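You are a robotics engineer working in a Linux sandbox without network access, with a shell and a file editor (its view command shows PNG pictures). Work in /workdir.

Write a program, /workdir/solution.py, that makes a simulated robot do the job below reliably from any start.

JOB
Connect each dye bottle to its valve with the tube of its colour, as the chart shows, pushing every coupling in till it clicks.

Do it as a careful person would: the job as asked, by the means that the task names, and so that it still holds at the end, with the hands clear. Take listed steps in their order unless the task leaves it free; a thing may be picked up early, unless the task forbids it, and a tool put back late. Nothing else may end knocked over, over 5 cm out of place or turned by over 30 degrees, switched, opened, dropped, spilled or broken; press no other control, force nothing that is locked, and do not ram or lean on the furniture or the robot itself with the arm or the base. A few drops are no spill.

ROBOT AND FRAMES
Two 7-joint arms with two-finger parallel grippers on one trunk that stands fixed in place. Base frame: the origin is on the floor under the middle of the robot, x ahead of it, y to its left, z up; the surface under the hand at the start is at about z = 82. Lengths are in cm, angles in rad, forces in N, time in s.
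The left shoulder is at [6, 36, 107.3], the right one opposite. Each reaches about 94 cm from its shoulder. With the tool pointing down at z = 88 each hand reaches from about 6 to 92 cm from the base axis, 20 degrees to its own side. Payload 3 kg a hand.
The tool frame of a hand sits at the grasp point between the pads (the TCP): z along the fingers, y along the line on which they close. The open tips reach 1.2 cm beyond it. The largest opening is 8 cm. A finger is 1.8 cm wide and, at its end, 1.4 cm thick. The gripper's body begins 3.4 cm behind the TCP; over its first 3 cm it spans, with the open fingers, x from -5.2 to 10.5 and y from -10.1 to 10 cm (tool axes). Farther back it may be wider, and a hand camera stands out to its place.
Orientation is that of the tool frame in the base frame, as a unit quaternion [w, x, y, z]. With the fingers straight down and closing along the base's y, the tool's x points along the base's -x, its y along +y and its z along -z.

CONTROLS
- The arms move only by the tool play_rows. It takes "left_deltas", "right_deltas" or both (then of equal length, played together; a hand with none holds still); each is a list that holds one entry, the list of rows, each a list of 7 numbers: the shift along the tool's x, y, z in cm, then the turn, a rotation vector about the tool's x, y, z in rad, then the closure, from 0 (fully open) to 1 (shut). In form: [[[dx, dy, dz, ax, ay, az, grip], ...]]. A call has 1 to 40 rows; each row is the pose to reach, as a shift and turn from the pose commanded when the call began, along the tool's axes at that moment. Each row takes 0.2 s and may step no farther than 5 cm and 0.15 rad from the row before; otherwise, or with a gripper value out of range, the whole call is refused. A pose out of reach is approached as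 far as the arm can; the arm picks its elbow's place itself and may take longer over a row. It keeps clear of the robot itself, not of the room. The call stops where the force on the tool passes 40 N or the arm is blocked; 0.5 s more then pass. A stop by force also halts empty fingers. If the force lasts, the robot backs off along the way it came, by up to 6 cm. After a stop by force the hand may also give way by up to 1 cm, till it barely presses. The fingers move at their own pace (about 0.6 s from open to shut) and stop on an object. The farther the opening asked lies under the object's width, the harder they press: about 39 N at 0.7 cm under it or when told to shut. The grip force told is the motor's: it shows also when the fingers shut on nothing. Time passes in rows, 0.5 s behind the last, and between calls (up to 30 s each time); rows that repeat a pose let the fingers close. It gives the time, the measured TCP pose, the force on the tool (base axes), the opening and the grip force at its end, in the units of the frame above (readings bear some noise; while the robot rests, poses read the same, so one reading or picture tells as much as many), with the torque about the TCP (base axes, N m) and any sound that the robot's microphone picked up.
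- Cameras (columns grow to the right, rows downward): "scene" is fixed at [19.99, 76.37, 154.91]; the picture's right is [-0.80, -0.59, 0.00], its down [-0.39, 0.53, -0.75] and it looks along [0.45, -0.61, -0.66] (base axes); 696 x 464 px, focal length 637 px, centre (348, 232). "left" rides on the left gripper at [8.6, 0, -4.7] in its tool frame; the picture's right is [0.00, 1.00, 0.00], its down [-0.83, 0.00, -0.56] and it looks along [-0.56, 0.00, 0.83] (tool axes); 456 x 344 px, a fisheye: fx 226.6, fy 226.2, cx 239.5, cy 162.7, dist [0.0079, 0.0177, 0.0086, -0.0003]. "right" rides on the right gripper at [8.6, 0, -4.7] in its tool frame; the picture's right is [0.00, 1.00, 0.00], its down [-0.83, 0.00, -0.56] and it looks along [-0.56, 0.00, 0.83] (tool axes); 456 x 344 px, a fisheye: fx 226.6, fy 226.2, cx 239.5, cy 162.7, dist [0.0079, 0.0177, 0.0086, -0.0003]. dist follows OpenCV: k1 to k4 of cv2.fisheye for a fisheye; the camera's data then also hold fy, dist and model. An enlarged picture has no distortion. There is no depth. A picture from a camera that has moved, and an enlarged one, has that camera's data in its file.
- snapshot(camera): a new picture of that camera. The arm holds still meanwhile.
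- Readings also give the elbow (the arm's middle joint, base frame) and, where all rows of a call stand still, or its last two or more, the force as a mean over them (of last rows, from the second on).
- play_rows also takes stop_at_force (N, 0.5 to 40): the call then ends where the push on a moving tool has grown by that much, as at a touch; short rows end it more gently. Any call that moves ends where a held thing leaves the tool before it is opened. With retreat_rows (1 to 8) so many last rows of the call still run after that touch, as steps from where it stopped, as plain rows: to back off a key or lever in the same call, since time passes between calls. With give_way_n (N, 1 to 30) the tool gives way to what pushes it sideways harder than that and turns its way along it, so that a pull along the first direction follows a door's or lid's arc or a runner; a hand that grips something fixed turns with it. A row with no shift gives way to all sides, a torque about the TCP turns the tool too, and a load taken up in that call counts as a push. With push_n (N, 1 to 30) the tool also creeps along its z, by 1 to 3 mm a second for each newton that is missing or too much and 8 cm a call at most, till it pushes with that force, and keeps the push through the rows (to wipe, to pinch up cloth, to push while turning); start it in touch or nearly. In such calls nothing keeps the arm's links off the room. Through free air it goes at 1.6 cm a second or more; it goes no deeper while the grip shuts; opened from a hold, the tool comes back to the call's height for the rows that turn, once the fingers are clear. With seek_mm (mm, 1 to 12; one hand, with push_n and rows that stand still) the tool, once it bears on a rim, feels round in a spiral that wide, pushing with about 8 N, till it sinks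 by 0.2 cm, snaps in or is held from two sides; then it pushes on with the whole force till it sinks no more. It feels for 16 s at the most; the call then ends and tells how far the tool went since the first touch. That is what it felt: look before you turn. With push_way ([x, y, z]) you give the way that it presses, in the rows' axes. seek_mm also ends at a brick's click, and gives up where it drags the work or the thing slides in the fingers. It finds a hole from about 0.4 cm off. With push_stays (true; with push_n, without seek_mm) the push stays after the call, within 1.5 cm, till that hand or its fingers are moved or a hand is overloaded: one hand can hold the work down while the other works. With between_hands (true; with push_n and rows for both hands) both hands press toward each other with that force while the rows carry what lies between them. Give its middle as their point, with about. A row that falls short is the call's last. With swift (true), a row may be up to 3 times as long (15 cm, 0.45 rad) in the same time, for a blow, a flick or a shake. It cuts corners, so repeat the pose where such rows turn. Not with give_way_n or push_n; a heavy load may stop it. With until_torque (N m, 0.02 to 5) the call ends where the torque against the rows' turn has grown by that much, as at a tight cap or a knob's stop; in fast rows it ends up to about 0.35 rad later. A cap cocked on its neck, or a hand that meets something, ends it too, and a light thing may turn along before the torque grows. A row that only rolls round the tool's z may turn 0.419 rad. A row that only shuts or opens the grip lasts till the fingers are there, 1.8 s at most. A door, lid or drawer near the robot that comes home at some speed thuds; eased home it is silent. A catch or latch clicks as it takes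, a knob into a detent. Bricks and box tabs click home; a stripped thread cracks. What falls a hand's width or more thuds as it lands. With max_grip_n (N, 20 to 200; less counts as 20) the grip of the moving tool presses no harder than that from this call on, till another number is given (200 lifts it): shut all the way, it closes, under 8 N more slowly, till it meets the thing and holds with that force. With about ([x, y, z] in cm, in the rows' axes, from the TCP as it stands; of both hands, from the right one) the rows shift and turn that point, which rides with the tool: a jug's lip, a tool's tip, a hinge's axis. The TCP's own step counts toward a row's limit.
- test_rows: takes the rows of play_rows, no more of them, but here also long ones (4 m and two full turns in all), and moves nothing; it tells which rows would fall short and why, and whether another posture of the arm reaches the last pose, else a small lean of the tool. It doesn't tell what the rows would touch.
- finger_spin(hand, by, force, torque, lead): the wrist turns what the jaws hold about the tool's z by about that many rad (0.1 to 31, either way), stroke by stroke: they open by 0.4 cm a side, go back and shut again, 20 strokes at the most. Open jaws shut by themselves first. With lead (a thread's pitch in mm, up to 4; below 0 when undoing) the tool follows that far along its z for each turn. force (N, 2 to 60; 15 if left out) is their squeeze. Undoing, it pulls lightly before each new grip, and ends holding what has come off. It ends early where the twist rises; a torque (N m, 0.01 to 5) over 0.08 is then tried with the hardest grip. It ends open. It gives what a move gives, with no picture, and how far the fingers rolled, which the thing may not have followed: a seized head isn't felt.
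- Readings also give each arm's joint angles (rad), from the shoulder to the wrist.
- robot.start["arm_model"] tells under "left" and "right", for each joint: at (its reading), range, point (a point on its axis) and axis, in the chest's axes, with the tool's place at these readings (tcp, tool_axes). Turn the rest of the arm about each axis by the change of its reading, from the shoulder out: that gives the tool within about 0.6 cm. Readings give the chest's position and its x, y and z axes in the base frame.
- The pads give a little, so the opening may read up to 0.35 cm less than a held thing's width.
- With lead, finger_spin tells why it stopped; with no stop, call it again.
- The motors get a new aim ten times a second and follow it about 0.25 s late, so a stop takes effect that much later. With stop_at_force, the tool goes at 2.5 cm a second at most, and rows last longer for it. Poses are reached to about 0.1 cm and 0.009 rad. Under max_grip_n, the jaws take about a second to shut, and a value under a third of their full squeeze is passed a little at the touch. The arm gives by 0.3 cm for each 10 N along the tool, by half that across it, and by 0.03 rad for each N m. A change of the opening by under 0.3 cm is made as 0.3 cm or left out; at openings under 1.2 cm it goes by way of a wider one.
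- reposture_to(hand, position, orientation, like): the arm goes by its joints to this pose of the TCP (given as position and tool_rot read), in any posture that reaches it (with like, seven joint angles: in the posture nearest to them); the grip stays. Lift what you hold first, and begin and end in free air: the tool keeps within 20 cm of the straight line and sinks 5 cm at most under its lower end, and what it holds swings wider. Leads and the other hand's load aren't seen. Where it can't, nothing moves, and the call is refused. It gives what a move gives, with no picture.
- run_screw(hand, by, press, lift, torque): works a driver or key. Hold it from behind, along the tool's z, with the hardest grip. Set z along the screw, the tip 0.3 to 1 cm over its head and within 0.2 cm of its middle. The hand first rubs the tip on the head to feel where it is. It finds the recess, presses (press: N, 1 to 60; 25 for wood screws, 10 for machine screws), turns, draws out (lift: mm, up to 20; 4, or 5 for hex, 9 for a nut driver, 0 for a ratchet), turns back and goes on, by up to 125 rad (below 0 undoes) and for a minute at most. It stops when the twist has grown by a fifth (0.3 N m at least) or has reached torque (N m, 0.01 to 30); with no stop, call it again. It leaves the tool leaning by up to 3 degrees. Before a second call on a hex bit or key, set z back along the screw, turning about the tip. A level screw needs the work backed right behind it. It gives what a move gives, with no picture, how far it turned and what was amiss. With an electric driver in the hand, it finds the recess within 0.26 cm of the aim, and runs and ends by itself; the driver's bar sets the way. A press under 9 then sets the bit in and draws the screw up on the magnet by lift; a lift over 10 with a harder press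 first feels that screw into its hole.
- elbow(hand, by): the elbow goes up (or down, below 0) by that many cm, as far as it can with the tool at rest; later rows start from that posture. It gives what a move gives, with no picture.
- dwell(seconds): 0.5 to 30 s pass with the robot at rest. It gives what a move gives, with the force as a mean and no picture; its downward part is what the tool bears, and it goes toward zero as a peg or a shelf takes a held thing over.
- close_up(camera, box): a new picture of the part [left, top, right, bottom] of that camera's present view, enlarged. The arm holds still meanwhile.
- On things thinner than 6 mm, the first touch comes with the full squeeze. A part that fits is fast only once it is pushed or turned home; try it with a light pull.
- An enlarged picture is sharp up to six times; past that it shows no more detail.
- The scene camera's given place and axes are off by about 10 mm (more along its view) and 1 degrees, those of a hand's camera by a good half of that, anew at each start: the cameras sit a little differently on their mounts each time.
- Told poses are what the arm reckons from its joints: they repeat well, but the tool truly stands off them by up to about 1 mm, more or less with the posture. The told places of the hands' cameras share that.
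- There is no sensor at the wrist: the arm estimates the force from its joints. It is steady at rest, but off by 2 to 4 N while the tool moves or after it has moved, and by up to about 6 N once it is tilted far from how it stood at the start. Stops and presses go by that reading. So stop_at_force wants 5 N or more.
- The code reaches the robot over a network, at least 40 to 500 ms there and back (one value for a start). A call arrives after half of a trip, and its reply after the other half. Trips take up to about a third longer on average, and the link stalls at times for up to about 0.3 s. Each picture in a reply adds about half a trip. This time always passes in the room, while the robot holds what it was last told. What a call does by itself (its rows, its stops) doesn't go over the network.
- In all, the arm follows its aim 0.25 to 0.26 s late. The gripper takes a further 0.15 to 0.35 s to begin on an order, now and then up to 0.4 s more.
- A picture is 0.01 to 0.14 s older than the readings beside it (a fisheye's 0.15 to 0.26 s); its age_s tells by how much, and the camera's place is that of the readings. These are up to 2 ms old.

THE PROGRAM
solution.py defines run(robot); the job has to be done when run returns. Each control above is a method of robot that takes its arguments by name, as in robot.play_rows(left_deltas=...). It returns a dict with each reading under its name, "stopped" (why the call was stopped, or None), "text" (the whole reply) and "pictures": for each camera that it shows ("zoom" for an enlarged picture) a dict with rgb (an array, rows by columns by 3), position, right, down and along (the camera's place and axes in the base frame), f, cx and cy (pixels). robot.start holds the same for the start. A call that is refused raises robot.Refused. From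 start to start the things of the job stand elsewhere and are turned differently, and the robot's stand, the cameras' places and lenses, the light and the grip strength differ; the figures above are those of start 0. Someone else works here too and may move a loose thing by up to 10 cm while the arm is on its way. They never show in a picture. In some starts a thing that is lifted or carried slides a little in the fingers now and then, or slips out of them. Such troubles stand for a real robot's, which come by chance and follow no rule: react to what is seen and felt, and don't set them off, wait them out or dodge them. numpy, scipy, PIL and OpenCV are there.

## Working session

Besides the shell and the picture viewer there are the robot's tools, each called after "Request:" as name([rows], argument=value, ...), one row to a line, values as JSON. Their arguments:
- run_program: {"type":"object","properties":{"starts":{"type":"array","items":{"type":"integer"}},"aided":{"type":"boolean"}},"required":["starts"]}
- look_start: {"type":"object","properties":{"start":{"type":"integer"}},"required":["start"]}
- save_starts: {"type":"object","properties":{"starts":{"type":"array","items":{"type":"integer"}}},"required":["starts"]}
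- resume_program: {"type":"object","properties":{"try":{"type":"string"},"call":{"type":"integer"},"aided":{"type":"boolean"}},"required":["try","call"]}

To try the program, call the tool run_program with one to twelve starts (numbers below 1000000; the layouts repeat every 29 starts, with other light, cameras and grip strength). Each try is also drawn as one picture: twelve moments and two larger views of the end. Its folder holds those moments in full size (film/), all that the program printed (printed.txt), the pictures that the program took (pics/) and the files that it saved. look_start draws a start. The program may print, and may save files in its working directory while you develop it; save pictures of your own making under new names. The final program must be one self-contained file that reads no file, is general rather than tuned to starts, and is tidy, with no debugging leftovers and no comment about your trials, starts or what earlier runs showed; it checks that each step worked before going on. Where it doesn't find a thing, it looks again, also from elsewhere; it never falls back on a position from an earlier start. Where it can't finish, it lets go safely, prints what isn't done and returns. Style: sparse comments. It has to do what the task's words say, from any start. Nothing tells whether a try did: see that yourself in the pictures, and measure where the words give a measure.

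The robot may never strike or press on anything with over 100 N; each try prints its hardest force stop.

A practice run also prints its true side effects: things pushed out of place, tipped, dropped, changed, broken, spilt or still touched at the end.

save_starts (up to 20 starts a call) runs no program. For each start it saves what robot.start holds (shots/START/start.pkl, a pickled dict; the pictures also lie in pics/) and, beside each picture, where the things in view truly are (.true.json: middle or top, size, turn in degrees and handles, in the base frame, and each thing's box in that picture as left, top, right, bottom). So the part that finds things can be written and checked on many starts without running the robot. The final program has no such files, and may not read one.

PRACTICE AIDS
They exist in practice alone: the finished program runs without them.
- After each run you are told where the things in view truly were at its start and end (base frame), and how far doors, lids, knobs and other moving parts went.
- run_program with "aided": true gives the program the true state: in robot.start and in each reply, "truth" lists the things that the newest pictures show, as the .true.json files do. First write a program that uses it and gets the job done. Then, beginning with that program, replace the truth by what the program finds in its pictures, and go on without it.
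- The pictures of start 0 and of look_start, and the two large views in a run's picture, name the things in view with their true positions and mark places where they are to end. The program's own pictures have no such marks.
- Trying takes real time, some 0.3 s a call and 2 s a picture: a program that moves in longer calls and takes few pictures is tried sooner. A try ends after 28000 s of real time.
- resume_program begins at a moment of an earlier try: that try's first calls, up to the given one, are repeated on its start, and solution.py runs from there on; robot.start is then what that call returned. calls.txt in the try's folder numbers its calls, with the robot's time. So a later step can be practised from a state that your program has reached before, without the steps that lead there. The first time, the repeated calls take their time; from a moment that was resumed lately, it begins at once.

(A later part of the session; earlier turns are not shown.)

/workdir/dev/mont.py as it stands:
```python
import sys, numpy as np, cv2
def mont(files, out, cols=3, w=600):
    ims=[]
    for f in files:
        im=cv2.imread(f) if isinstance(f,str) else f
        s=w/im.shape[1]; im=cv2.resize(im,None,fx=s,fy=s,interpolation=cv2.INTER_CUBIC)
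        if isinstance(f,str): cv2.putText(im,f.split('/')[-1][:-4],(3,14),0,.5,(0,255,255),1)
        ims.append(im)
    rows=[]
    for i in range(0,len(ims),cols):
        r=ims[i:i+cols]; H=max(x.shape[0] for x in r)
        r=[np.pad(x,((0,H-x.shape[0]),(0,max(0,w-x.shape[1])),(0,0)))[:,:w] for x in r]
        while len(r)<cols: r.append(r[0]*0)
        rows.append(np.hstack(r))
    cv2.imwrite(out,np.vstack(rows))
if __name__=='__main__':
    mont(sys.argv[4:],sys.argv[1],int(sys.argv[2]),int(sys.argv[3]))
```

```bash
cd /workdir && cat src/b_robot.py && cat src/dbg.py && cat src/x3.py && cat src/x7.py
```

```text
DOWN = np.diag([-1.0, 1.0, -1.0])
LEAN = 0.35
SETBACK = 0.3
GIVE = 0.014
ELBOW_UP = [0, -0.6, 0, 2.6, 0, 1.0, 0]
ELBOW_OUT = [1.5, -1.1, -1.3, 2.6, -1.0, 1.2, 0.5]


class Trouble(Exception):
    """A step went wrong in a way that looking again may mend."""


def attitude(angles):
    """The tool's axes for (yaw, lean, roll): it faces along the yaw, its fingers forward by the lean."""
    yaw, lean, roll = angles
    return Rotation.from_euler("ZXY", [yaw, roll, -lean]).as_matrix() @ DOWN


def angles_of(axes, near_yaw):
    yaw, roll, lean = Rotation.from_matrix(axes @ DOWN).as_euler("ZXY") * [1, 1, -1]
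    return np.array([near_yaw + wrapped(yaw - near_yaw), lean, roll])


def upright(angles):
    """Straight up, but for the roll."""
    return attitude(angles * np.array([1, 0, 1])) @ -Z


def spiral(width, height):
    """A path that winds out and back in to where it began, last passing above it."""
    share = np.minimum(np.arange(1, 19) / 16, 1)[:, None]
    return np.minimum(1, 1.6 * np.sin(np.pi * share)) * np.hstack(
        [width * np.sin(4 * np.pi * share), -height * np.cos(4 * np.pi * share)])


def through(*corners):
    """A path by way of these corners, three rows to each."""
    return np.vstack([np.linspace(a, b, 4)[1:] for a, b in zip([(0, 0), *corners], corners)])


def hand_points(opening):
    """Points on the gripper that could meet something first, in the tool's frame."""
    body = itertools.product((-2.2, 0, 2.2), np.linspace(-10.2, 10.2, 15), (-3.4, -7, -10.3))
    block = itertools.product((-5.3,), (-2.5, 0, 2.5), (-4.5, -8.3))
    camera = itertools.product((7.4, 11.1), (-2.1, 0, 2.1), (-5.0, -8.5))
    fingers = [(x, side * (opening / 2 + thick), z) for x in (-0.9, 0.9) for side in (-1, 1)
               for thick, z in ((0, 1.2), (1.4, 1.2), (1.5, -0.8), (2.4, -2.4))]
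    return np.array([*body, *block, *camera, *fingers])


def tip_depth(lean):
    """How far the fingers' lowest corner lies under the TCP."""
    return 1.2 * np.cos(lean) + 0.9 * abs(np.sin(lean))


def grip_position(middle, radius, angles):
    """Where the TCP stands to hold a round thing with the fingers as low as its underside."""
    yaw, lean, _ = angles
    rise = tip_depth(lean) - radius
    return middle + about_z(yaw) @ Rotation.from_rotvec(angles[2] * X).apply([-SETBACK - rise * np.tan(lean), 0, rise])


class Link:
    """The robot, its latest readings and the sounds heard so far."""

    def __init__(self, robot):
        self.robot, self.readings, self.sounds = robot, dict(robot.start), []

    def call(self, control, **arguments):
        try:
            reply = getattr(self.robot, control)(**arguments)
        except self.robot.Refused as refusal:
            raise Trouble(f"{control} was refused: {refusal}")
        self.readings.update(reply)
        self.sounds += re.findall("snap|pop", str(reply.get("heard")))
        return reply


class Hand:
    def __init__(self, link, name):
        self.link, self.name, self.side = link, name, 1 if name == "left" else -1
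        self.closure, self.yaw, self.held = 0.0, 0.0, None
        self.mount, self.white, self.bench = np.zeros(6), None, BENCH
        self.shoulder = np.array([6, 36 * self.side, 107.3])
        self.first = View(link.readings["pictures"][name]), self.position, self.axes

    @property
    def position(self):
        return np.array(self.link.readings[self.name + "_position"], float)

    @property
    def axes(self):
        w, x, y, z = self.link.readings[self.name + "_tool_rot"]
        return Rotation.from_quat([x, y, z, w]).as_matrix()

    @property
    def angles(self):
        return angles_of(self.axes, self.yaw)

    @property
    def opening(self):
        return float(self.link.readings[self.name + "_gripper_width"])

    @property
    def force(self):
        return np.array(self.link.readings[self.name + "_contact_force"], float)

    def reaches(self, position, angles):
        """Whether arm and wrist have room to spare at that pose."""
        along = attitude(angles)[:, 2]
        wrist = position - 20.7 * along - self.shoulder
        stretch = np.hypot(wrist @ along, np.linalg.norm(np.cross(wrist, along)) - 8.8)
        twist = self.side * (angles[0] - np.arctan2(wrist[1], wrist[0]))
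        return 20 < stretch < 70.5 and -3.3 < twist < 1.75

    def play(self, rows, **options):
        rows = [[*map(float, row), self.closure] for row in rows]
        return self.link.call("play_rows", **{self.name + "_deltas": [rows]}, **options)["stopped"]

    def move(self, position, angles=None, step=4.0, settle=0, opening=None, **options):
        """Goes straight towards a pose; gives the reason if that was stopped."""
        angles = self.angles if angles is None else np.array(angles, float)
        if opening is not None:
            self.closure = float(np.clip(1 - opening / 8, 0, 1))
        for _ in range(5):
            start, start_angles, axes = self.position, self.angles, self.axes
            count = int(max(np.linalg.norm(position - start) / step, np.abs(angles - start_angles).sum() / 0.14)) + 1
            shares = np.arange(1, min(count, 40 - settle) + 1) / count
            shares = shares[shares * np.abs(angles - start_angles).sum() < 2.6]
            rows = [[*(share * (position - start) @ axes), *Rotation.from_matrix(
                axes.T @ attitude(start_angles + share * (angles - start_angles))).as_rotvec()] for share in shares]
            stopped = self.play(rows + rows[-1:] * settle, **options)
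            self.yaw = start_angles[0] + shares[-1] * (angles[0] - start_angles[0])
            if stopped or len(shares) == count:
                return stopped
        return "too far"

    def go(self, position, angles=None, within=0.6, **options):
        """As move, for free air: not getting there is trouble."""
        for _ in range(2):
            stopped = self.move(position, angles, **options)
            if stopped:
                raise Trouble(f"the {self.name} hand was stopped: {stopped}")
            if np.linalg.norm(self.position - position) < within:
                return
        raise Trouble(f"the {self.name} hand can't reach {np.round(position, 1)}")

    def take_posture(self, like):
        """Swings the elbow, with the tool staying where it is."""
        pose = [self.link.readings[self.name + key] for key in ("_position", "_tool_rot", "_joint angles")]
        if np.abs(np.subtract(pose[2], like)[[0, 2]]).max() > 0.3:
            self.link.call("reposture_to", hand=self.name, position=pose[0], orientation=pose[1], like=like)
            note("posture", self.name, pose[2], self.link.readings[self.name + "_joint angles"], self.position - pose[0])

    def rise(self, level):
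        """Goes up to that height over the bench, ready to stop should a tube catch."""
        if self.bench + level > self.position[2] + 1.5:
            self.move(self.position + 1.5 * upright(self.angles), step=0.5)
            if stopped := self.move(np.array([*self.position[:2], self.bench + level]), step=2, stop_at_force=8):
                raise Trouble(f"the {self.name} hand can't be lifted: {stopped}")

    def grip(self, opening, lift=0.0):
        self.closure = float(np.clip(1 - opening / 8, 0, 1))
        self.play([[*(lift * Z @ self.axes), 0, 0, 0]] * 4)

    def press(self, way, force, path, **options):
        """Pushes along `way` with that force while the hand follows a path of (left, up) shifts."""
        rows = [[*(shift @ self.axes), 0, 0, 0] for shift in np.asarray(path) @ [np.cross(Z, way), Z]]
        return self.play(rows, push_n=force, push_way=[*map(float, way @ self.axes)], **options)

    def ease_off(self, way):
        self.move(self.position + GIVE * min(0, self.force @ way) * way, step=0.15)

    def snag(self):
        """The side (1 for left, -1 for right) of the open finger on whose pad a tube hangs, or 0."""
        view = self.look()
        _, saturation, value, _ = view.colours
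        for side in (1, -1):
            pad = np.array([[(x, side * y, z) for y in np.linspace(4.15, 4.65, 6)] for x, z in (
                (0.3, -0.7), (0.6, -0.7), (0.9, -0.7), (0.9, -0.4), (0.9, -0.1), (0.9, 0.2))])
            if np.percentile(view.sample(self.position + pad @ self.axes.T, saturation * value), 85) > 0.13:
                return side
        return 0

    def look(self):
        picture = self.link.call("snapshot", camera=self.name)["pictures"][self.name]
        return View(picture, self.mount, self.white)

    def look_at(self, point, half_width):
        """An enlarged picture that shows that many cm to each side of a point."""
        view, position, axes = self.first
        view.set_mount(self.mount)
        as_at_first = position + axes @ ((point - self.position) @ self.axes)
        half = np.clip(half_width * view.f[0] / np.linalg.norm(as_at_first - view.place), 40, 150)
        size = np.array(view.image.shape[1::-1])
        middle = np.clip(view.project(as_at_first), half, size - half)
        box = [int(round(edge)) for edge in (*(middle - half), *(middle + half))]
        return View(self.link.call("close_up", camera=self.name, box=box)["pictures"]["zoom"],
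                    self.mount, self.white)


import pickle
np.set_printoptions(suppress=True, precision=2, linewidth=200)
LOG = open("log.txt", "w", buffering=1)
LINK = []
def note(tag, *things):
    out = [np.round(t, 2).tolist() if isinstance(t, (np.ndarray, float, np.floating)) else t for t in things]
    link = LINK[0]
    colours = [t for t in things if isinstance(t, str) and t in HUES]
    points = [t for t in things if isinstance(t, np.ndarray) and t.shape == (3,) and t[2] > 70]
    truth = [t for t in link.readings.get("truth", []) if colours and t["name"] == colours[0] + " coupling"]
    if truth and points:
        truth = [min(truth, key=lambda t: np.linalg.norm(t["centre"] - points[0]))]
    extra = [(t["centre"], t.get("yaw", -90) + 90, 90 - t.get("tilt", 90)) for t in truth]
    print(f"#{link.count} p{link.pics} t{link.readings['time']:.0f} {tag}", *out, *(["TRUE", *extra] if extra else []), file=LOG)
_call = Link.call
Link.count = Link.pics = 0
def call(self, control, **arguments):
    LINK[:] = [self]
    reply = _call(self, control, **arguments)
    self.count += 1
    if reply.get("pictures"):
        self.pics += 1
        pickle.dump({**self.readings}, open(f"p{self.pics:03d}.pkl", "wb"))
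    extra = [l for l in reply["text"].split("\n") if l and not l.startswith(("left", "right", "chest", "time", "truth", "taken", "stops so far"))]
    extra = [e.split("; the commanded")[0] for e in extra if "changed by as much as was asked" not in e]
    if control == "play_rows" and extra:
        note("   reply", [k for k in arguments if k.endswith("deltas")][0][0], *extra)
    return reply
Link.call = call
def ends(job):
    out = []
    for t in job.link.readings.get("truth", []):
        if t["name"].endswith("coupling") and job.unit is not None:
            p = job.unit.local(t["centre"])
            if min(np.linalg.norm(job.unit.places - [0.9, 0, 0] - p, axis=1)) > 0.6:
                out.append(f"{t['name'][:3]}({p[0]:.0f},{p[1]:.0f},{p[2] + 2.6:.1f},{(t.get('yaw', -90) + 180) % 180 - 90:.0f})")
    return " ".join(sorted(out))
LIMIT, MAXT = 12, 99
_note = note
TROUBLES = []
def note(tag, *things):
    _note(tag, *things)
    if tag == "TROUBLE":
        TROUBLES.append(things)
        if len(TROUBLES) > MAXT:
            raise RuntimeError("too many troubles")
_run = run
def run(robot):
    try:
        _run(robot)
    except RuntimeError as e:
        print("ABORT", e)
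    robot.snapshot(camera="scene")
    print("time", LINK[0].readings["time"], "troubles", len(TROUBLES), LINK[0].sounds.count("snap"), "snaps", LINK[0].sounds.count("pop"), "pops")
LIMIT, MAXT = 12, 5
LIMIT, MAXT = 12, 8
_learn = Job.learn_scene
def learn_scene(self):
    _learn(self)
    seed = int(self.link.robot.start["pictures"]["scene"]["rgb"].astype(np.int64).sum()) % 6
    if seed < 3:
        shift, turn = [((4, -8, 0), 0.1), ((-6, 6, 0), -0.15), ((7, 4.2, 0), 0.0)][seed]
        self.unit = Unit(self.unit.origin + shift, self.unit.yaw + turn)
        note("CORRUPT", shift, turn)
Job.learn_scene = learn_scene
```

```bash
cd /workdir && sed -n 240,380p src/c_job.py
```

```text
        return cheapest(holds)

    def hold_on_end(self, socket, ground, hands):
        """The best hold on a free coupling in view, or else on the tube just behind it."""
        colour, ends = self.wanted[socket], []
        for middle, axis, doubt in ground.couplings(colour):
            curls = self.anchor(colour) is None and ground.lies_left(colour, middle, axis)
            ends.append((doubt + 1.5 * curls, Target(colour, middle, axis, 0)))
            note("seen", colour, middle, axis, self.unit.local(middle), doubt, bool(curls), [g and round(float(g.cost), 2) for h in self.hands for g in [self.plan_grip(h, ends[-1][1], ground)]])
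        hold = self.best_hold(ends, ground, hands, socket)
        if hold and hold.cost < 3:
            return hold
        behind = []
        for (doubt, end), (point, way) in itertools.product(ends, ground.stretches(colour)):
            ahead = np.linalg.norm(end.middle - point)
            if 3.5 < ahead < 13 and (end.middle - point) @ end.axis > 0.6 * ahead:
                way = way * np.sign(way @ (end.middle - point))
                behind.append((3.2 + 2 * doubt + 0.06 * ahead, Target(colour, point, way, ahead)))
        return cheapest([hold, self.best_hold(behind, ground, hands, socket)])

    def hold_on_tube(self, socket, ground, hand):
        """The best hold on a tube whose free end is out of sight: as near to that end as may be."""
        colour = self.wanted[socket]
        anchor, targets = self.anchor(colour), []
        length = None if anchor is None else ground.along_tube(colour, anchor)
        for point, way in ground.stretches(colour):
            for axis in (way, -way):
                cost = 7 + 0.03 * np.linalg.norm(point - self.unit.origin) - 0.3 * axis[0]
                if anchor is not None:
                    here, farther = ground.at(length, np.array([point, point + 0.6 * axis]))
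                    cost += 2 * (farther < here) - 0.1 * here
                if anchor is None or min(here / 2, np.linalg.norm(point - anchor)) > 6:
                    targets.append((cost, Target(colour, point, axis, 8)))
        return self.best_hold(targets, ground, [hand], socket)

    def choose_hold(self, socket):
        """Looks for the socket's tube, first where it is thought to be."""
        colour, worker = self.wanted[socket], self.worker(socket)
        places = [self.spot(*place, 0) for place in ((0, 25), (4, -28), (-8, 6), (-8, -12), (0, 42), (10, -44))]
        places.sort(key=lambda place: np.linalg.norm(place - self.hints.get(colour, worker.shoulder)))
        holds, grounds = [], []
        for place in ([self.hints[colour]] if colour in self.hints else []) + places:
            hand = worker if worker.side * place[1] > -22 else self.other(worker)
            ground = self.survey(hand, place)
            hold = self.hold_on_end(socket, ground, self.hands)
            if hold and hold.hand is not hand:
                hand, ground = hold.hand, self.survey(hold.hand, hold.target.middle)
                hold = self.hold_on_end(socket, ground, [hand])
            if hold and hold.cost < 5:
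                return hold
            holds.append(hold)
            grounds.append((ground, hand))
        hold = cheapest(holds + [self.hold_on_tube(socket, ground, hand) for ground, hand in grounds])
        if not hold:
            raise Trouble(f"no end of the {colour} tube is to be had")
        return hold

    def clear_spot(self, hand, socket):
        """The emptiest place near a socket where that hand and its worker get at a coupling."""
        colour, towards = self.wanted[socket], self.unit.sockets[socket]
        ground = self.survey(hand, self.spot(-8, self.unit.places[socket, 1], 0))
        clutter = np.maximum(ground.clutter(colour), ~ground.seen)
        crowding = cv2.GaussianBlur(clutter, (0, 0), sigmaX=2.8 / ground.STEP, sigmaY=2.2 / ground.STEP)
        angles, anchor, spots = (self.unit.yaw, LEAN, 0), self.anchor(colour), []
        for x, y in itertools.product(np.arange(-12, 7, 2), np.arange(-34, 35, 1.5)):
            point = self.spot(x, y, 1.7)
            taut = 0 if anchor is None else max(0, np.linalg.norm(point - anchor) - SLACK)
            if all(taker.reaches(point + 2 * normed(point - taker.shoulder) + 4 * Z, angles)
                   for taker in (hand, self.worker(socket))):
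                cost = (10 * ground.at(crowding, point[None])[0] + 0.3 * max(0, 3 - self.room(point, angles))
                        + 0.015 * np.linalg.norm(point - towards) + 0.05 * max(0, -7 - x) + 0.5 * taut)
                spots.append((cost, point))
        if not spots:
            raise Trouble(f"there is no place to lay the {colour} tube")
        note("spot", self.unit.local(min(spots, key=lambda spot: spot[0])[1]), min(spots, key=lambda spot: spot[0])[0])
        return min(spots, key=lambda spot: spot[0])[1]

    # Handling a tube

    def close_on(self, hand, target, angles):
        low = (hand.position - grip_position(target.middle, RADIUS, angles))[2]
        hand.grip(0, lift=0.05)
        note("width", hand.opening)
        if not (0.12 < hand.opening < 0.65 if target.ahead else 1.05 < hand.opening < 1.5):
            raise Trouble(f"the {target.colour} tube is not in the fingers as it should be")
        hand.held = Held(target.colour, hand.position, hand.angles, angles[1] - np.arcsin(target.axis[2]),
                         low if low > 0.25 else 0)

    def take(self, hold):
        _, hand, target, ground = hold
        colour, grip = target.colour, self.plan_grip(hand, target, ground)
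        self.misses.append(target)
        self.hints[colour] = target.middle
        self.travel(hand, grip.position + 7 * Z, grip.angles, height=CARRY + 2, settle=2, opening=5)
        if not target.ahead:
            views = [ground.view, hand.look_at(target.middle, 4.0)]
            frame = about_z(np.arctan2(target.axis[1], target.axis[0]))
            middle, axis, shown = fit_coupling(views, [view.tint(colour) for view in views], frame,
                                               target.middle, [0.4, 0.3, 0.25, 0.12, 0.04])
            note("near", colour, middle, axis, shown)
            target = Target(colour, middle, axis, 0)
            grip = self.plan_grip(hand, target, ground)
            if shown < 0.35 or grip is None or views[1].dye_at(middle, axis) != colour:
                raise Trouble(f"the {colour} coupling is not as it seemed")
        cost, position, angles, opening, span = grip
        hand.go(position + 2.2 * Z, angles, step=2, settle=1, opening=opening)
        hand.move(position + 0.8 * Z, angles, step=0.5, stop_at_force=8)
        for force in (7, 9):
            stopped = hand.move(position - (0.8 if target.ahead else 0.4) * Z, angles, step=0.15, stop_at_force=force)
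            note("touch", hand.name, target.ahead, cost, angles, opening, bool(stopped), hand.position - position, self.link.readings[hand.name + "_joint angles"])
            if hand.position[2] < position[2] + 0.28 or force > 7:
                break
            # A finger stands on the tray's rim or on another tube: narrow the grip.
            hand.move(hand.position + 0.25 * Z)
            hand.grip(span + 0.4)
        if hand.position[2] > position[2] + 0.7:
            raise Trouble(f"the fingers don't get down to the {colour} tube")
        self.close_on(hand, target, angles)
        self.misses.pop()

    def hoist(self, hand, socket):
        """Lifts a loose tube clear of the others and lays its far end out to the right of the socket."""
        level, bend = hand.held.level, np.array([self.edge - self.unit.origin[0], self.unit.places[socket, 1]])
        far, near = (bend + length * heading(LANDING)[:2] for length in (22, 14))
        hand.rise(7)
        hand.go(hand.position + 15 * Z, step=2.5, within=10)
        hand.go(*self.in_reach(hand, -9, self.unit.local(hand.position)[1], HOIST, 0, 0.7), step=2.5, within=10)
        hand.go(*self.in_reach(hand, *far, HOIST, LANDING, 0.7), step=2, settle=7, within=10)
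        note("top", self.unit.local(hand.position), hand.angles, ends(self))
        hand.go(*self.in_reach(hand, *far, HOIST - 8, LANDING, 0.7), step=1.5, within=10)
        hand.go(*self.in_reach(hand, *near, CARRY + 0.7, LANDING, level), step=1.8, within=10)
        self.hints[hand.held.colour] = self.spot(*(bend + 17 * heading(LANDING)[:2]), 0)
        note("landed", self.unit.local(hand.position), hand.angles, ends(self))

    def let_go(self, hand):
        """Opens the fingers and lifts them clear, tipping off any tube that has caught on a pad."""
        hand.held = None
        if hand.closure < 0.9:
            return
        hand.grip(OPENING)
        with contextlib.suppress(Trouble):
```

```bash
cd /workdir && cat src/a_vision.py
```

```text
"""Connects the dye bottles of a dosing unit to their valves, as the chart beside it shows.

Lengths are in cm. One hand plugs a coupling in while the other holds the loose unit down.
"""
import collections
import contextlib
import itertools
import re

import cv2
import numpy as np
from scipy.optimize import least_squares, linear_sum_assignment
from scipy.spatial.transform import Rotation

BENCH = 82.0
TRAY_FLOOR = 0.5
PITCH = 4.2
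VALVE_HEIGHT = 2.6
BOTTLE_ROW = np.array([8.3, 0.0, 6.2])
RADIUS, HALF_BODY, TO_TIP = 0.71, 1.32, 2.6
FERRULE, TO_FERRULE = 0.39, 1.8
TUBE, SEATED = 0.25, 1.28
X, Y, Z = np.eye(3)

# Hue of each dye, and how far below and above it a pixel may lie (degrees).
HUES = {"red": (-2, 22, 12), "orange": (23, 12, 13), "yellow": (49, 12, 22),
        "green": (130, 35, 35), "blue": (228, 22, 20), "purple": (272, 22, 30)}


def normed(v):
    return v / (np.linalg.norm(v, axis=-1, keepdims=True) + 1e-12)


def about_z(angle):
    return Rotation.from_rotvec(angle * Z).as_matrix()


def heading(yaw, pitch=0.0):
    return np.stack(np.broadcast_arrays(np.cos(yaw) * np.cos(pitch), np.sin(yaw) * np.cos(pitch),
                                        np.sin(pitch)), -1)


def wrapped(angle):
    return (angle + np.pi) % (2 * np.pi) - np.pi


def ramp(value, zero, one):
    return np.clip((value - zero) / (one - zero), 0, 1)


def patch_points(centre, across, down, half_w, half_h, step):
    s = np.arange(-round(half_w / step), round(half_w / step) + 1) * step
    t = np.arange(-round(half_h / step), round(half_h / step) + 1) * step
    return centre + s[None, :, None] * across + t[:, None, None] * down


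def white_point(rgb):
    image = rgb.astype(np.float32)
    top, low = image.max(2), image.min(2)
    pale = (top - low < 0.3 * top) & (top < 250)
    if pale.sum() < 200:
        return np.full(3, 220, np.float32)
    white = np.median(image[pale & (top >= np.percentile(top[pale], 85))], axis=0)
    return white * max(1.0, 170 / white.mean())


def colours_of(rgb, white):
    """Hue, saturation, value, and where orange or yellow is burnt too pale to tell which it is."""
    raw = cv2.GaussianBlur(rgb.astype(np.float32), (0, 0), 0.7)
    hue, saturation, value = cv2.split(cv2.cvtColor(np.minimum(raw, 255 * white / white.max()) / white,
                                                    cv2.COLOR_RGB2HSV))
    red, green, blue = cv2.split(raw)
    warmth = 1 - blue / white[2] * white[1] / (green + 1)
    burnt = (red > 250) & (warmth > 0.05) & ((rgb.min(2) > 250).mean() > 0.03)
    hue = np.where(burnt & (green < 240) & (warmth < 0.6), np.minimum(hue, 27), hue)
    pale = burnt & (green >= 240) & (warmth < 0.3)
    return hue, np.where(pale, np.clip(3 * warmth - 0.1, saturation, 0.6), saturation), value, pale


class View:
    """A picture with its camera; `mount` corrects the told place (turn, shift; camera axes)."""

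    def __init__(self, picture, mount=None, white=None):
        self.white = white_point(picture["rgb"]) if white is None else white
        self.image = (picture["rgb"] / self.white).astype(np.float32)
        self.colours = colours_of(picture["rgb"], self.white)
        u, _, vt = np.linalg.svd(np.array([picture[k] for k in ("right", "down", "along")], float))
        self.told_axes, self.told_place = u @ vt, np.array(picture["position"], float)
        self.f = np.array([picture["f"], picture.get("fy", picture["f"])], float)
        self.c = np.array([picture["cx"], picture["cy"]], float)
        self.k = np.array(picture["dist"], float) if picture.get("model") == "fisheye" else None
        self.set_mount(np.zeros(6) if mount is None else mount)

    def set_mount(self, mount):
        self.axes = Rotation.from_rotvec(mount[:3]).as_matrix() @ self.told_axes
        self.place = self.told_place + mount[3:] @ self.told_axes

    def _stretch(self, t):
        t2, k = t * t, self.k
        return 1 + t2 * (k[0] + t2 * (k[1] + t2 * (k[2] + t2 * k[3])))

    def project(self, points):
        q = (np.asarray(points, float) - self.place) @ self.axes.T
        if self.k is None:
            return q[..., :2] / np.maximum(q[..., 2:], 1e-3) * self.f + self.c
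        r = np.hypot(q[..., 0], q[..., 1]) + 1e-9
        t = np.arctan2(r, q[..., 2])
        return q[..., :2] * (t * self._stretch(t) / r)[..., None] * self.f + self.c

    def ray(self, pixels):
        m = (np.asarray(pixels, float) - self.c) / self.f
        if self.k is None:
            return normed(np.concatenate([m, np.ones_like(m[..., :1])], -1) @ self.axes)
        d = np.linalg.norm(m, axis=-1) + 1e-9
        t = d
        for _ in range(12):
            t = d / self._stretch(t)
        return np.concatenate([m * (np.sin(t) / d)[..., None], np.cos(t)[..., None]], -1) @ self.axes

    def on_level(self, pixels, z):
        r = self.ray(pixels)
        return self.place + r * ((z - self.place[2]) / np.minimum(r[..., 2], -1e-3))[..., None]

    def inside(self, pixels, margin=0):
        h, w = self.image.shape[:2]
        return ((pixels >= margin) & (pixels <= [w - 1 - margin, h - 1 - margin])).all(-1)

    def sample(self, points, image=None, order=cv2.INTER_LINEAR):
        """The picture at an array (rows, columns, 3) of points in the room."""
        return lookup(self.image if image is None else image, self.project(points), order)

    def _hue_share(self, colour):
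        hue, saturation, value, pale = self.colours
        middle, below, above = HUES[colour]
        off = (hue - middle + 180) % 360 - 180
        share = ramp(off, -below - 3, -below + 3) * ramp(off, above + 3, above - 3)
        return np.where(pale, colour in ("orange", "yellow"), share), saturation, value

    def tint(self, colour):
        """How strongly each pixel has that colour, from 0 to about 0.8."""
        share, saturation, value = self._hue_share(colour)
        return (share * saturation * value * ramp(saturation, 0.12, 0.3)).astype(np.float32)

    def dye_at(self, middle, axis):
        """The colour of the coupling that lies there."""
        body = patch_points(middle, axis, np.cross(Z, axis), 1.2, 0.6, 0.1)
        return max(HUES, key=lambda colour: self.sample(body, self.tint(colour)).mean())

    def silhouette(self, colour):
        """1 on a thing of that colour, its highlights and shade included, and 0 on a pale ground."""
        share, saturation, value = self._hue_share(colour)
        own = ramp(share * saturation, 0.05, 0.22)
        washed_out = ramp(saturation, 0.1, 0.2) * ramp(saturation, 0.36, 0.28)
        return (np.maximum(own, washed_out) * ramp(saturation * value, 0.02, 0.05)).astype(np.float32)


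def lookup(image, pixels, order=cv2.INTER_LINEAR):
    uv = np.clip(pixels, -1e4, 1e4).astype(np.float32)
    return cv2.remap(image, uv[..., 0], uv[..., 1], order)


class Solid:
    """A box from `low` to `high` in a frame of its own."""

    def __init__(self, origin, axes, low, high):
        self.origin, self.axes, self.low, self.high = origin, axes, np.array(low), np.array(high)

    def gap(self, points):
        q = (points - self.origin) @ self.axes
        out = np.maximum(self.low - q, q - self.high)
        return np.linalg.norm(np.maximum(out, 0), axis=-1) + np.minimum(out.max(-1), 0)

    def hides(self, eye, points, margin=0.25):
        start, way = (eye - self.origin) @ self.axes, (points - eye) @ self.axes + 1e-9
        a, b = (self.low - margin - start) / way, (self.high + margin - start) / way
        enter, leave = np.minimum(a, b).max(-1), np.maximum(a, b).min(-1)
        return (enter < leave) & (enter < 1) & (leave > 0)


class Unit:
    """The dosing unit. Its x goes into the sockets, its y to the left; origin amid the valve faces.

    Sockets 0 to 5 are the valves and 6 to 11 the bottles, each from left to right.
    """

    def __init__(self, origin, yaw):
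        self.origin, self.yaw, self.axes = np.array(origin, float), float(yaw), about_z(yaw)
        row = np.outer((2.5 - np.arange(6)) * PITCH, Y)
        self.places = np.vstack([row, row + BOTTLE_ROW])
        self.sockets = self.world(self.places)
        self.bench = self.origin[2] - VALVE_HEIGHT
        self.dyes = self.world([[[10.6, y + dy, z] for dy in (-1.2, -0.9, 0.9, 1.2) for z in (6.6, 7.2, 7.8)]
                                for y in row[:, 1]])

    def world(self, local):
        return self.origin + np.asarray(local, float) @ self.axes.T

    def local(self, point):
        return (np.asarray(point, float) - self.origin) @ self.axes

    def solids(self, plugged):
        boxes = [((0.6, -13, -2.6), (8, 13, 2.8)), ((0, -11.4, -0.9), (0.6, 11.4, 0.9)),
                 ((8, -13, -2.6), (17.5, 13, 4.2)), ((8.3, -11.4, 4.2), (10.3, 11.4, 7.1)),
                 ((10.3, -12.5, 4.2), (14.3, 12.5, 11.5)), ((10.8, -12, 11.5), (13.8, 12, 13.8))]
        boxes += [(self.places[s] - [3.5, 0.7, 0.7], self.places[s] + [0, 0.7, 0.7]) for s in plugged]
        return [Solid(self.origin, self.axes, *box) for box in boxes]


def rough_unit(view):
    """Where the white block with its row of coloured bottles stands, and how well that fits."""
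    image = cv2.GaussianBlur(view.image, (0, 0), 1.0)
    top, low = image.max(2), image.min(2)
    white, dark = ramp(low, 0.4, 0.65), ramp(top, 0.55, 0.4)
    vivid = ramp((top - low) / (top + 0.1), 0.3, 0.5)
    gaps, centres = np.arange(-2, 3) * PITCH, (np.arange(6) - 2.5) * PITCH
    marks = [(white, [(x, y, 2.45) for x in (3.8, 6.3) for y in np.linspace(-12, 12, 9)]),
             (white, [(0.6, y, z) for y in (-12.2, *gaps, 12.2) for z in (-1.5, 1.0)]),
             (dark, [(-1.5, y, -2.35) for y in np.linspace(-12, 12, 9)]),
             (dark, [(8.3, y, 4.05) for y in gaps]),
             (1 - white, [(x, y, 2.45) for x in (3.8, 6.3) for y in (-14, 14)]),
             (vivid, [(11.0, y + d, 6.8) for y in centres for d in (-1.3, 1.3)]),
             (white, [(10.4, y, 11.2) for y in centres]),
             (dark, [(12.3, y, 13.8) for y in centres])]
    step = 0.5
    floor = patch_points(np.array([65.0, 0, BENCH + VALVE_HEIGHT]), Y, X, 60, 45, step)
    levels = {(n, z): view.sample(floor + z * Z, cue)
              for n, (cue, points) in enumerate(marks) for z in {p[2] for p in points}}
    best = (None, 0.0)
    for yaw in np.radians(np.arange(-30, 31, 3)):
        score = np.zeros(floor.shape[:2], np.float32)
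        for n, (_, points) in enumerate(marks):
            for point in points:
                shift = np.round(about_z(yaw)[:2] @ point / step).astype(int)
                score += np.roll(levels[n, point[2]], -shift, (0, 1)) / (len(points) * len(marks))
        i, j = np.unravel_index(score.argmax(), score.shape)
        if score[i, j] > best[1]:
            best = (Unit(floor[i, j], yaw), float(score[i, j]))
    return best


def find_bore(view, centre, axes, search):
    """The pixel of the dark bore of a socket near `centre`, or None."""
    step, radius = 0.05, 0.6
    if not view.inside(view.project(centre), 6):
        return None
    points = patch_points(centre, axes[:, 1], axes[:, 2], search + radius, search + radius, step)
    grey = view.sample(points, order=cv2.INTER_CUBIC).mean(2)
    n = round(radius / step)
    r = np.hypot(*np.mgrid[-n:n + 1, -n:n + 1]) * step
    score = cv2.matchTemplate(grey, ramp(r, 0.25, 0.45).astype(np.float32), cv2.TM_CCOEFF_NORMED,
                              mask=(r <= radius).astype(np.float32))
    score = np.nan_to_num(score, nan=0, posinf=0, neginf=0)
    i, j = np.unravel_index(score.argmax(), score.shape)
    if score[i, j] < 0.75 or not (0 < i < score.shape[0] - 1 and 0 < j < score.shape[1] - 1):
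        return None
    window = grey[i:i + 2 * n + 1, j:j + 2 * n + 1]
    if window[(r > 0.45) & (r < radius)].mean() - window[r < 0.2].mean() < 0.07:
        return None

    def peak(a, b, c):
        return 0.5 * (a - c) / min(a - 2 * b + c, -1e-9)

    shift = peak(*score[i, j - 1:j + 2]) * axes[:, 1] + peak(*score[i - 1:i + 2, j]) * axes[:, 2]
    return view.project(points[i + n, j + n] + shift * step)


def fit_unit(views, unit, sockets, searches, mount=None):
    """Fits the unit to the bores of `sockets`; without a `mount`, its height and the mount as well.

    Gives the unit, the mount and the sockets seen where the fit puts them, once for each view.
    """
    free = 10 if mount is None else 3
    start = np.array([*unit.origin[:2], unit.yaw, unit.origin[2], *(np.zeros(6) if mount is None else mount)])
    spread = np.array([1.0, 1.0, 0.06, 0.5, 0.01, 0.01, 0.01, 0.5, 0.5, 0.7])[:free]

    def build(values):
        values = np.concatenate([values, start[free:]])
        for view in views:
            view.set_mount(values[4:])
        return Unit(values[[0, 1, 3]], values[2]), values[4:]

    def misses(values):
        placed = build(values)[0].sockets
        return np.concatenate([view.project(placed[list(bores)]) - np.array(list(bores.values()))
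                               for view, bores in zip(views, found) if bores])

    values = start[:free]
    for search in searches:
        unit = build(values)[0]
        found = [{s: bore for s in sockets
                  if (bore := find_bore(view, unit.sockets[s], unit.axes, search)) is not None}
                 for view in views]
        if not any(found):
            return unit, start[4:], []
        values = least_squares(lambda v: np.append(misses(v) / 0.4, (v - start[:free]) / spread),
                               values, loss="soft_l1").x
    close = np.linalg.norm(misses(values), axis=1) < 1.2
    return *build(values), [s for s, good in zip(itertools.chain(*found), close) if good]


def outlines(view, centres, axes):
    """Pixels round the outlines of coupling bodies at these poses, and their outward normals."""
    to_eye = view.place - centres
    along = (to_eye * axes).sum(-1, keepdims=True)
    aside = to_eye - along * axes
    near, across = normed(aside)[:, None], np.cross(axes, normed(aside))[:, None]
    edge = np.arccos(np.minimum(RADIUS / (np.linalg.norm(aside, axis=-1, keepdims=True) + 1e-9), 0.999))
    share = np.linspace(0, 1, 16)
    turns = {end: edge + share * (np.where(end * along > HALF_BODY, 2 * np.pi, 0) - 2 * edge) for end in (-1, 1)}
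    rear, front = (view.project((centres + end * HALF_BODY * axes)[:, None] + RADIUS * (
        np.cos(turn)[..., None] * near + np.sin(turn)[..., None] * across)) for end, turn in turns.items())
    front = front[:, ::-1]
    between = np.linspace(0, 1, 12)[1:-1, None]
    corners = np.concatenate([rear, rear[:, -1:] + between * (front[:, :1] - rear[:, -1:]),
                              front, front[:, -1:] + between * (rear[:, :1] - front[:, -1:])], 1)
    sides = np.roll(corners, -1, 1) - corners
    points = corners + sides / 2
    normals = sides[..., ::-1] * [1, -1]
    outward = np.sign((normals * (points - points.mean(1, keepdims=True))).sum((1, 2), keepdims=True))
    behind_ferrule = np.abs((turns[-1][:, 1:] + turns[-1][:, :-1]) / 2 - np.pi) < 0.6
    normals[:, :len(share) - 1][behind_ferrule] = 0
    return points, normals * outward


def ferrule_outlines(view, centres, axes):
    """As outlines, for the grey ferrule's end; the normals point inwards, as the colour lies round it."""
    ends, across = centres - TO_FERRULE * axes, normed(np.cross(axes, Z))[:, None]
    turn = np.linspace(0, 2 * np.pi, 36, endpoint=False)[:, None]
    points = view.project(ends[:, None] + FERRULE * (np.cos(turn) * across
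                                                     + np.sin(turn) * np.cross(axes[:, None], across)))
    return points, view.project(ends)[:, None] - points


def fit_coupling(views, images, frame, centre, spread, starts=((0, 0, 0, 0, 0),), ferrule=False):
    """Fits a coupling to the edges in each view's image; it is thought to lie along the x of `frame`.

    `spread` is the doubt about its shift along the frame's axes, its yaw and its pitch.
    Gives the body's middle, its axis and the share of its outline that shows.
    """
    scales = [view.f[0] / np.linalg.norm(view.place - centre) for view in views]
    parts = [(outlines, 1.0)] + ferrule * [(ferrule_outlines, 0.5)]
    random = np.random.default_rng(0)

    def poses(values):
        return centre + values[:, :3] @ frame.T, heading(values[:, 3], values[:, 4]) @ frame.T

    def steps(values, images, reach, shape):
        for view, image, scale in zip(views, images, scales):
            points, normals = shape(view, *poses(values))
            offset = normed(normals) * max(1.2, reach * scale)
            inner, outer = lookup(image, points - offset), lookup(image, points + offset)
            lengths = np.linalg.norm(normals, axis=-1)
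            floor = 1.0 if ferrule else np.maximum(inner, outer) + 0.1
            yield (inner - outer) / floor, lengths / lengths.sum(1, keepdims=True)

    def misfit(values, images, reach):
        return 0.004 * np.square(values / spread).sum(1) - sum(
            share * (step * weight).sum(1) for shape, share in parts
            for step, weight in steps(values, images, reach, shape))

    def refined(mean):
        covariance = np.diag(np.square(spread))
        for reach in (0.25, 0.12, 0.06, 0.025):
            blurred = [cv2.GaussianBlur(i, (0, 0), max(0.3, 0.5 * reach * s)) for i, s in zip(images, scales)]
            covariance += np.diag(np.square(0.4 * reach * np.array(spread)))
            for _ in range(7):
                values = random.multivariate_normal(mean, covariance, 300)
                best = values[np.argsort(misfit(values, blurred, reach))[:30]]
                covariance = (best - mean).T @ (best - mean) / len(best)
                mean = best.mean(0)
        return mean[None]

    fit = min(map(refined, np.array(starts, float)), key=lambda values: misfit(values, images, 0.05)[0])
    shown = min(((step > 0.2) * weight).sum() for step, weight in steps(fit, images, 0.07, outlines))
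    middle, axis = poses(fit)
    return middle[0], axis[0], float(shown)


def tinted(view, spots, colours):
    """Whether each set of spots shows its colour."""
    return np.array([np.median(view.sample(row[None], view.tint(colour))) > 0.07
                     for row, colour in zip(spots, colours)])


def sorted_colours(views, spots, percentile):
    """Gives each of six sets of spots a colour of its own, or None."""
    table = np.mean([[np.percentile(view.sample(spots, view.tint(colour)), percentile, axis=-1)
                      for colour in HUES] for view in views], axis=0).T
    chosen = linear_sum_assignment(-table)[1]
    if (chosen == table.argmax(1)).all() and table.max(1).min() > 0.06:
        return [list(HUES)[n] for n in chosen]
    return None


def read_chart(view, bench):
    """The colour of the line that ends at each of the chart's six valve dots, and the chart's board."""
    pitch, height, lean = 6.35, 7.6, 0.55
    grey = view.image.max(2)
    match = np.zeros_like(grey)
    for radius in (2.5, 3.5, 4.5, 6):
        n = int(np.ceil(1.7 * radius))
        dot = ramp(np.hypot(*np.mgrid[-n:n + 1, -n:n + 1]), radius - 1, radius + 1).astype(np.float32)
        padded = cv2.copyMakeBorder(grey, n, n, n, n, cv2.BORDER_REPLICATE)
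        match = np.maximum(match, cv2.matchTemplate(padded, dot, cv2.TM_CCOEFF_NORMED))
    peaks = np.argwhere((match == cv2.dilate(match, np.ones((7, 7)))) & (match > 0.75) & (grey < 0.5))
    dots = view.on_level(peaks[np.argsort(-match[tuple(peaks.T)])[:40], ::-1], bench + height)
    for first, last in itertools.permutations(dots, 2):
        span = first - last
        if abs(np.linalg.norm(span) / (5 * pitch) - 1) > 0.12 or span[1] < abs(span[0]):
            continue
        off = np.linalg.norm(np.linspace(first, last, 6)[:, None] - dots, axis=-1)
        if off.min(1).max() > 0.9:
            continue
        row, left = dots[off.argmin(1)], normed(span)
        up = np.cos(lean) * Z + np.sin(lean) * np.cross(left, Z)
        stub = patch_points(1.4 * up, left, up, 0.4, 0.3, 0.1).reshape(-1, 3)
        colours = sorted_colours([view], row[:, None] + stub, 75)
        if colours:
            axes = np.column_stack([np.cross(left, up), left, up])
            return colours, Solid(row.mean(0), axes, (0, -21, -9), (8, 21, 22))
    return None, None


class Ground:
    """The bench round the unit, seen from above in one picture, less what the solids hide."""

    STEP = 0.15

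    def __init__(self, view, unit, solids, edge):
        self.view = view
        centre = np.array([unit.origin[0] + 2, view.place[1], unit.bench + RADIUS + TRAY_FLOOR / 2])
        self.points = patch_points(centre, Y, X, 36, 27, self.STEP)
        self.pixels = view.project(self.points)
        coarse = self.points[::2, ::2]
        hidden = np.any([solid.hides(view.place, coarse) for solid in solids], axis=0)
        hidden = hidden.repeat(2, 0).repeat(2, 1)[:self.points.shape[0], :self.points.shape[1]]
        self.seen = (view.inside(self.pixels) & ~hidden & (self.points[..., 0] > edge)
                     & (np.abs(self.points[..., 1] - unit.origin[1]) < 57))
        self.tints = {colour: lookup(view.tint(colour), self.pixels) * self.seen for colour in HUES}

    def clutter(self, colour, middle=None, axis=None):
        """Where tubes lie, less that colour: all of it, or only the stretch at `middle`."""
        taken = np.any([tint > 0.07 for name, tint in self.tints.items() if name != colour], axis=0)
        if middle is not None:
            offset, way = (self.points - middle)[..., :2], normed(axis[:2])
            apart = np.linalg.norm(offset - np.clip(offset @ way, -3, 1)[..., None] * way, axis=-1)
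            taken |= (self.tints[colour] > 0.07) & (apart > 1.25)
        return taken.astype(np.float32)

    def lies_left(self, colour, middle, axis):
        """Whether the rest of a tube lies to the left of its coupling."""
        offsets = self.points[self.tints[colour] > 0.1] - middle
        return (offsets[np.linalg.norm(offsets, axis=1) < 20] @ np.cross(Z, axis)).sum() > 0

    def at(self, image, points):
        cells = (np.asarray(points)[..., 1::-1] - self.points[0, 0, 1::-1]) / self.STEP
        flat = lookup(image.astype(np.float32), cells.reshape(-1, cells.shape[-2], 2))
        return flat.reshape(cells.shape[:-1])

    def couplings(self, colour):
        """The couplings of that colour that lie about, as (middle, axis towards the stem, doubt)."""
        tint = self.tints[colour]
        thick = cv2.morphologyEx(tint, cv2.MORPH_OPEN, disc(3))
        thick = cv2.GaussianBlur(thick * (cv2.morphologyEx(tint, cv2.MORPH_OPEN, disc(13)) < 0.08), (0, 0), 3)
        peaks = np.argwhere((thick == cv2.dilate(thick, disc(4))) & (thick > 0.06))
        found = []
        for i, j in sorted(peaks, key=lambda p: -thick[tuple(p)])[:8]:
            if any(np.linalg.norm((self.points[i, j] - middle)[:2]) < 1.2 for middle, *_ in found):
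                continue
            strength = np.minimum(tint / thick[i, j], 1)
            centre, yaw = self._likeliest(strength, self.points[i, j])
            middle, axis, shown = fit_coupling([self.view], [self.view.tint(colour)], about_z(yaw), centre,
                                               [0.4, 0.3, 0.15, 0.2, 0.05])
            behind, before = (self._tube_behind(strength, middle, way) for way in (axis, -axis))
            if shown > 0.55 and behind > 0.12:
                body, tube = (self.at(tint, patch_points(middle - back * axis, axis, np.cross(Z, axis), 0.8, 1.3, 0.2))
                              for back in (0, 3.3))
                slim = ramp(body.sum() / (tube.sum() + 1e-6), 2.4, 1.4)
                found.append((middle, axis, 6 * max(0, 0.9 - shown) + 1.5 * (before > 0.5 * behind) + 2 * slim))
        return [coupling for coupling in found if coupling[2] < 2]

    def stretches(self, colour):
        """Points along the tube of that colour, as (point, direction up to its sign)."""
        tint, found = cv2.GaussianBlur(self.tints[colour], (0, 0), 1.5), []
        yaws = np.radians(np.arange(0, 180, 10))
        along = np.linspace(-1.2, 1.2, 9)[:, None] * heading(yaws)[:, None]
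        ridge = (tint > 0.06) & (tint > 2 * cv2.morphologyEx(tint, cv2.MORPH_OPEN, disc(4)))
        while ridge.any():
            cell = np.unravel_index((tint * ridge).argmax(), tint.shape)
            point = self.points[cell]
            ridge &= np.linalg.norm(self.points - point, axis=-1) > 1.5
            line = self.at(tint, point + along).min(1)
            if line.max() > 0.5 * tint[cell]:
                low = self.view.on_level(self.view.project(point), point[2] - RADIUS + TUBE)
                found.append((low, heading(yaws[line.argmax()])))
        return found

    def along_tube(self, colour, start):
        """How far from `start` each place is, going along the tube; about 50 where that is cut off."""
        tube = cv2.dilate((self.tints[colour] > 0.05).astype(np.uint8), disc(5))
        reached = (np.linalg.norm((self.points - start)[..., :2], axis=-1) < 3).astype(np.uint8)
        length = np.zeros(tube.shape)
        for _ in range(110):
            reached = cv2.dilate(reached, disc(3)) & tube
            length += 3 * self.STEP * (1 - reached)
        return length

    def _likeliest(self, strength, near):
        yaws = np.radians(np.arange(0, 180, 10))
        axes, sides = heading(yaws)[:, None], heading(yaws + np.pi / 2)[:, None]

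        def mean(centre, across):
            a, b = (m.reshape(-1, 1) for m in np.meshgrid(np.linspace(-1.15, 1.15, 7), across))
            return self.at(strength, centre + a * axes + b * sides).mean(1)

        centres = [near + [*shift, 0] for shift in itertools.product(np.linspace(-0.6, 0.6, 5), repeat=2)]
        score = np.array([mean(c, (-0.45, 0, 0.45)) - 0.7 * mean(c, (-1.15, 1.15)) for c in centres])
        i, j = np.unravel_index(score.argmax(), score.shape)
        ways = (yaws[j], yaws[j] + np.pi)
        return centres[i], max(ways, key=lambda yaw: self._tube_behind(strength, centres[i], heading(yaw)))

    def _tube_behind(self, strength, middle, axis):
        back, swing = np.meshgrid(np.linspace(2.6, 4.1, 6), np.linspace(-0.3, 0.3, 13), indexing="ij")
        points = middle - back[..., None] * heading(np.arctan2(axis[1], axis[0]) + swing)
        return self.at(strength, points).max(1).mean()


def disc(radius):
    return cv2.getStructuringElement(cv2.MORPH_ELLIPSE, (2 * radius + 1, 2 * radius + 1))
```

```bash
cd /workdir && cat dev/off.py dev/sub.py dev/l.py dev/v.py /tmp/t42.py; ls runs | tail -40; df -h /workdir | tail -1; nproc
```

```text
import sys,pickle,time,glob,re,ast,os,types
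sys.path.insert(0,'/workdir/dev')
from mont import mont
exec(''.join(open(f'/workdir/src/{n}.py').read() for n in ('a_vision','b_robot','c_job')))
np.set_printoptions(suppress=True,linewidth=200,precision=2)
def note(*a): print(*a)
def ends(j): return ''
def pk(r,n): return pickle.load(open(f'/workdir/runs/{r}/p{n:03d}.pkl','rb'))
def job_of(r):
    """a Job calibrated from the run's first pictures"""
    f=f'/tmp/job_{r}.pkl'; st=int(r.split('start')[1])%29
    j=Job(types.SimpleNamespace(start=pickle.load(open(f'/workdir/shots/{st}/start.pkl','rb'))))
    if os.path.exists(f): C=pickle.load(open(f,'rb'))
    else:
        C={}; pics={'left':[],'right':[]}; n=1
        while len(pics['left'])<7:
            (k,p),=pk(r,n)['pictures'].items(); pics[k].append(p); n+=1
        if int(r[:3])>=21: pics['right']=pics['right'][:-1]
        o=ast.literal_eval(re.search(r'scene (\[.*?\])',open(f'/workdir/runs/{r}/log.txt').read()).group(1))
        u=Unit(o,min((rough_unit(View(p))[0] for p in pics['right']+pics['left'][:2]),key=lambda u:np.linalg.norm(u.origin-o)).yaw)
        for h,ps in (('right',pics['right'][-6:]),('left',pics['left'][:6])):
            vs=[View(p) for p in ps]; u,m,seen=fit_unit(vs,u,range(12),(1.5,.9,.5,.4)); C[h]=(m,u.bench,np.median([v.white for v in vs],axis=0))
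        C['unit']=(u.origin,u.yaw); C['chart']=pics['left'][6]; pickle.dump(C,open(f,'wb'))
    j.unit=Unit(*C['unit'])
    for h in j.hands: h.mount,h.bench,h.white=C[h.name]
    c,j.board=read_chart(View(C['chart'],j.left.mount,j.left.white),j.left.bench); j.wanted=c+['red','yellow','blue','green','orange','purple']; j.edge=j.unit.origin[0]-FRONT_EDGE
    return j
def view_of(j,r,n,hand=None):
    d=pk(r,n); (k,p),=d['pictures'].items(); j.link.readings.update(d)
    h=min(j.hands,key=lambda h:np.linalg.norm(h.position-p['position'])); return View(p,h.mount,h.white),h
def ground_of(j,r,n):
    v,h=view_of(j,r,n); return Ground(v,j.unit_for(h),j.solids(),j.edge),h
def draw(g,colour,extra=()):
    im=np.ascontiguousarray((np.clip(lookup(g.view.image,g.pixels),0,1.15)*220*(0.4+0.6*g.seen[...,None])).astype(np.uint8)[...,::-1])
    c=g.clutter(colour); im[(c>0)]=im[c>0]//2+np.array([100,0,100],np.uint8)
    cell=lambda q:tuple(np.round((q[1::-1]-g.points[0,0,1::-1])/g.STEP).astype(int).tolist())
    for p,a in g.stretches(colour): cv2.line(im,cell(p-.5*a),cell(p+.5*a),(0,0,0),1)
    for p,a,s in g.couplings(colour): cv2.arrowedLine(im,cell(p),cell(p+4*a),(255,255,0),1)
    for p in extra: cv2.circle(im,cell(p),5,(0,255,0),1)
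    return np.ascontiguousarray(im[::-1,::-1])
def sub(path, old, new, n=1):
    p='/workdir/src/'+path+'.py'; s=open(p).read()
    assert s.count(old)==n,(s.count(old),old)
    open(p,'w').write(s.replace(old,new))
import sys,re
# l.py RUN keep-pattern [from call] [to call] [width]
run,keep=sys.argv[1],sys.argv[2]; lo,hi,w=(list(map(int,sys.argv[3:]))+[0,9999,170][len(sys.argv)-3:])
for l in open(f'/workdir/runs/{run}/log.txt'):
    l=l.rstrip(); n=int(re.match(r'#(\d+)',l).group(1)) if l.startswith('#') else lo
    l=re.sub(r' stops so far: \d+(, the hardest at \d+ N)?','',l)
    if re.search(r'reply [lr]$',l) or not lo<=n<=hi or not re.search(keep,l): continue
    l=re.sub(r' (blu|ora|red|yel|gre|pur)\([-0-9]+,-?([2-5]\d|1[5-9]),1.[123],-?\d+\)','',l) if 'landed' not in l and 'laid' not in l else l
    for a,b in ((r'stopped in row \d+ \((left|right) hand\):',''),(r'the (left|right) tool went since the first touch','went'),('it sank and bears again, or is held from two sides','sank'),(', ',','),(r'\.0\b',''),(r'\(the readings.*',''),(r'; the commanded.*',''),(' +',' '),(r'\b0\.','.'),(r'-0\b(?!\.)','0')): l=re.sub(a,b,l)
    print(l[:w])
import sys,pickle,numpy as np,cv2
sys.path.insert(0,'/workdir/dev')
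from mont import mont
import glob
if __name__=='__main__':
    run=glob.glob('/workdir/runs/'+sys.argv[1]+'*')[0] if '_' not in sys.argv[1] else '/workdir/runs/'+sys.argv[1]
    ims=[]
    for n in sys.argv[3:]:
        d=pickle.load(open(f'{run}/p{int(n):03d}.pkl','rb')); k,p=list(d['pictures'].items())[0]
        im=np.ascontiguousarray(p['rgb'][:,:,::-1] if k=='scene' else p['rgb'][::-1,::-1,::-1]); cv2.putText(im,n,(3,18),0,.6,(0,255,255),2); ims.append(im)
    mont(ims,'/workdir/pics/m.png',int(sys.argv[2]),456)
exec(open('/workdir/dev/off.py').read())
sock=int(sys.argv[1]); ims=[]
for r in sorted(glob.glob('/workdir/runs/02[67]_*')):
    L=open(r+'/log.txt').read().split('\n')
    for i,l in enumerate(L):
        m=re.match(r'#(\d+) p(\d+) t\d+ inside (\d+)',l)
        if m and int(m.group(3))==sock and any(' track ' in x for x in L[i-2:i]):
            n=int(m.group(2)); d=pk(os.path.basename(r),n); p=d['pictures']['zoom']
            im=np.ascontiguousarray(p['rgb'][::-1,::-1,::-1]); im=cv2.resize(im,(260,260))
            nxt=[x for x in L[i+1:i+12] if ' push ' in x or 'TROUBLE' in x][:1]
            ok='ok' if nxt and 'snap' in nxt[0] else 'NO'
            cv2.putText(im,f'{r[-2:]} {ok}',(3,18),0,.6,(0,255,255),2); ims.append(im)
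mont(ims,'/workdir/pics/m.png',7,260)
023_start47
023_start49
023_start50
023_start53
023_start55
024_start29
024_start34
024_start42
024_start47
024_start50
024_start53
025_start29
025_start34
025_start42
025_start47
025_start50
026_start31
026_start33
026_start34
026_start42
026_start47
026_start49
026_start59
026_start61
026_start62
026_start63
026_start64
026_start65
027_start66
027_start67
027_start68
027_start69
027_start70
027_start72
027_start73
027_start74
027_start75
027_start77
027_start80
027_start81
/dev/vda        252G  5.6G   76G   7% /
2
```

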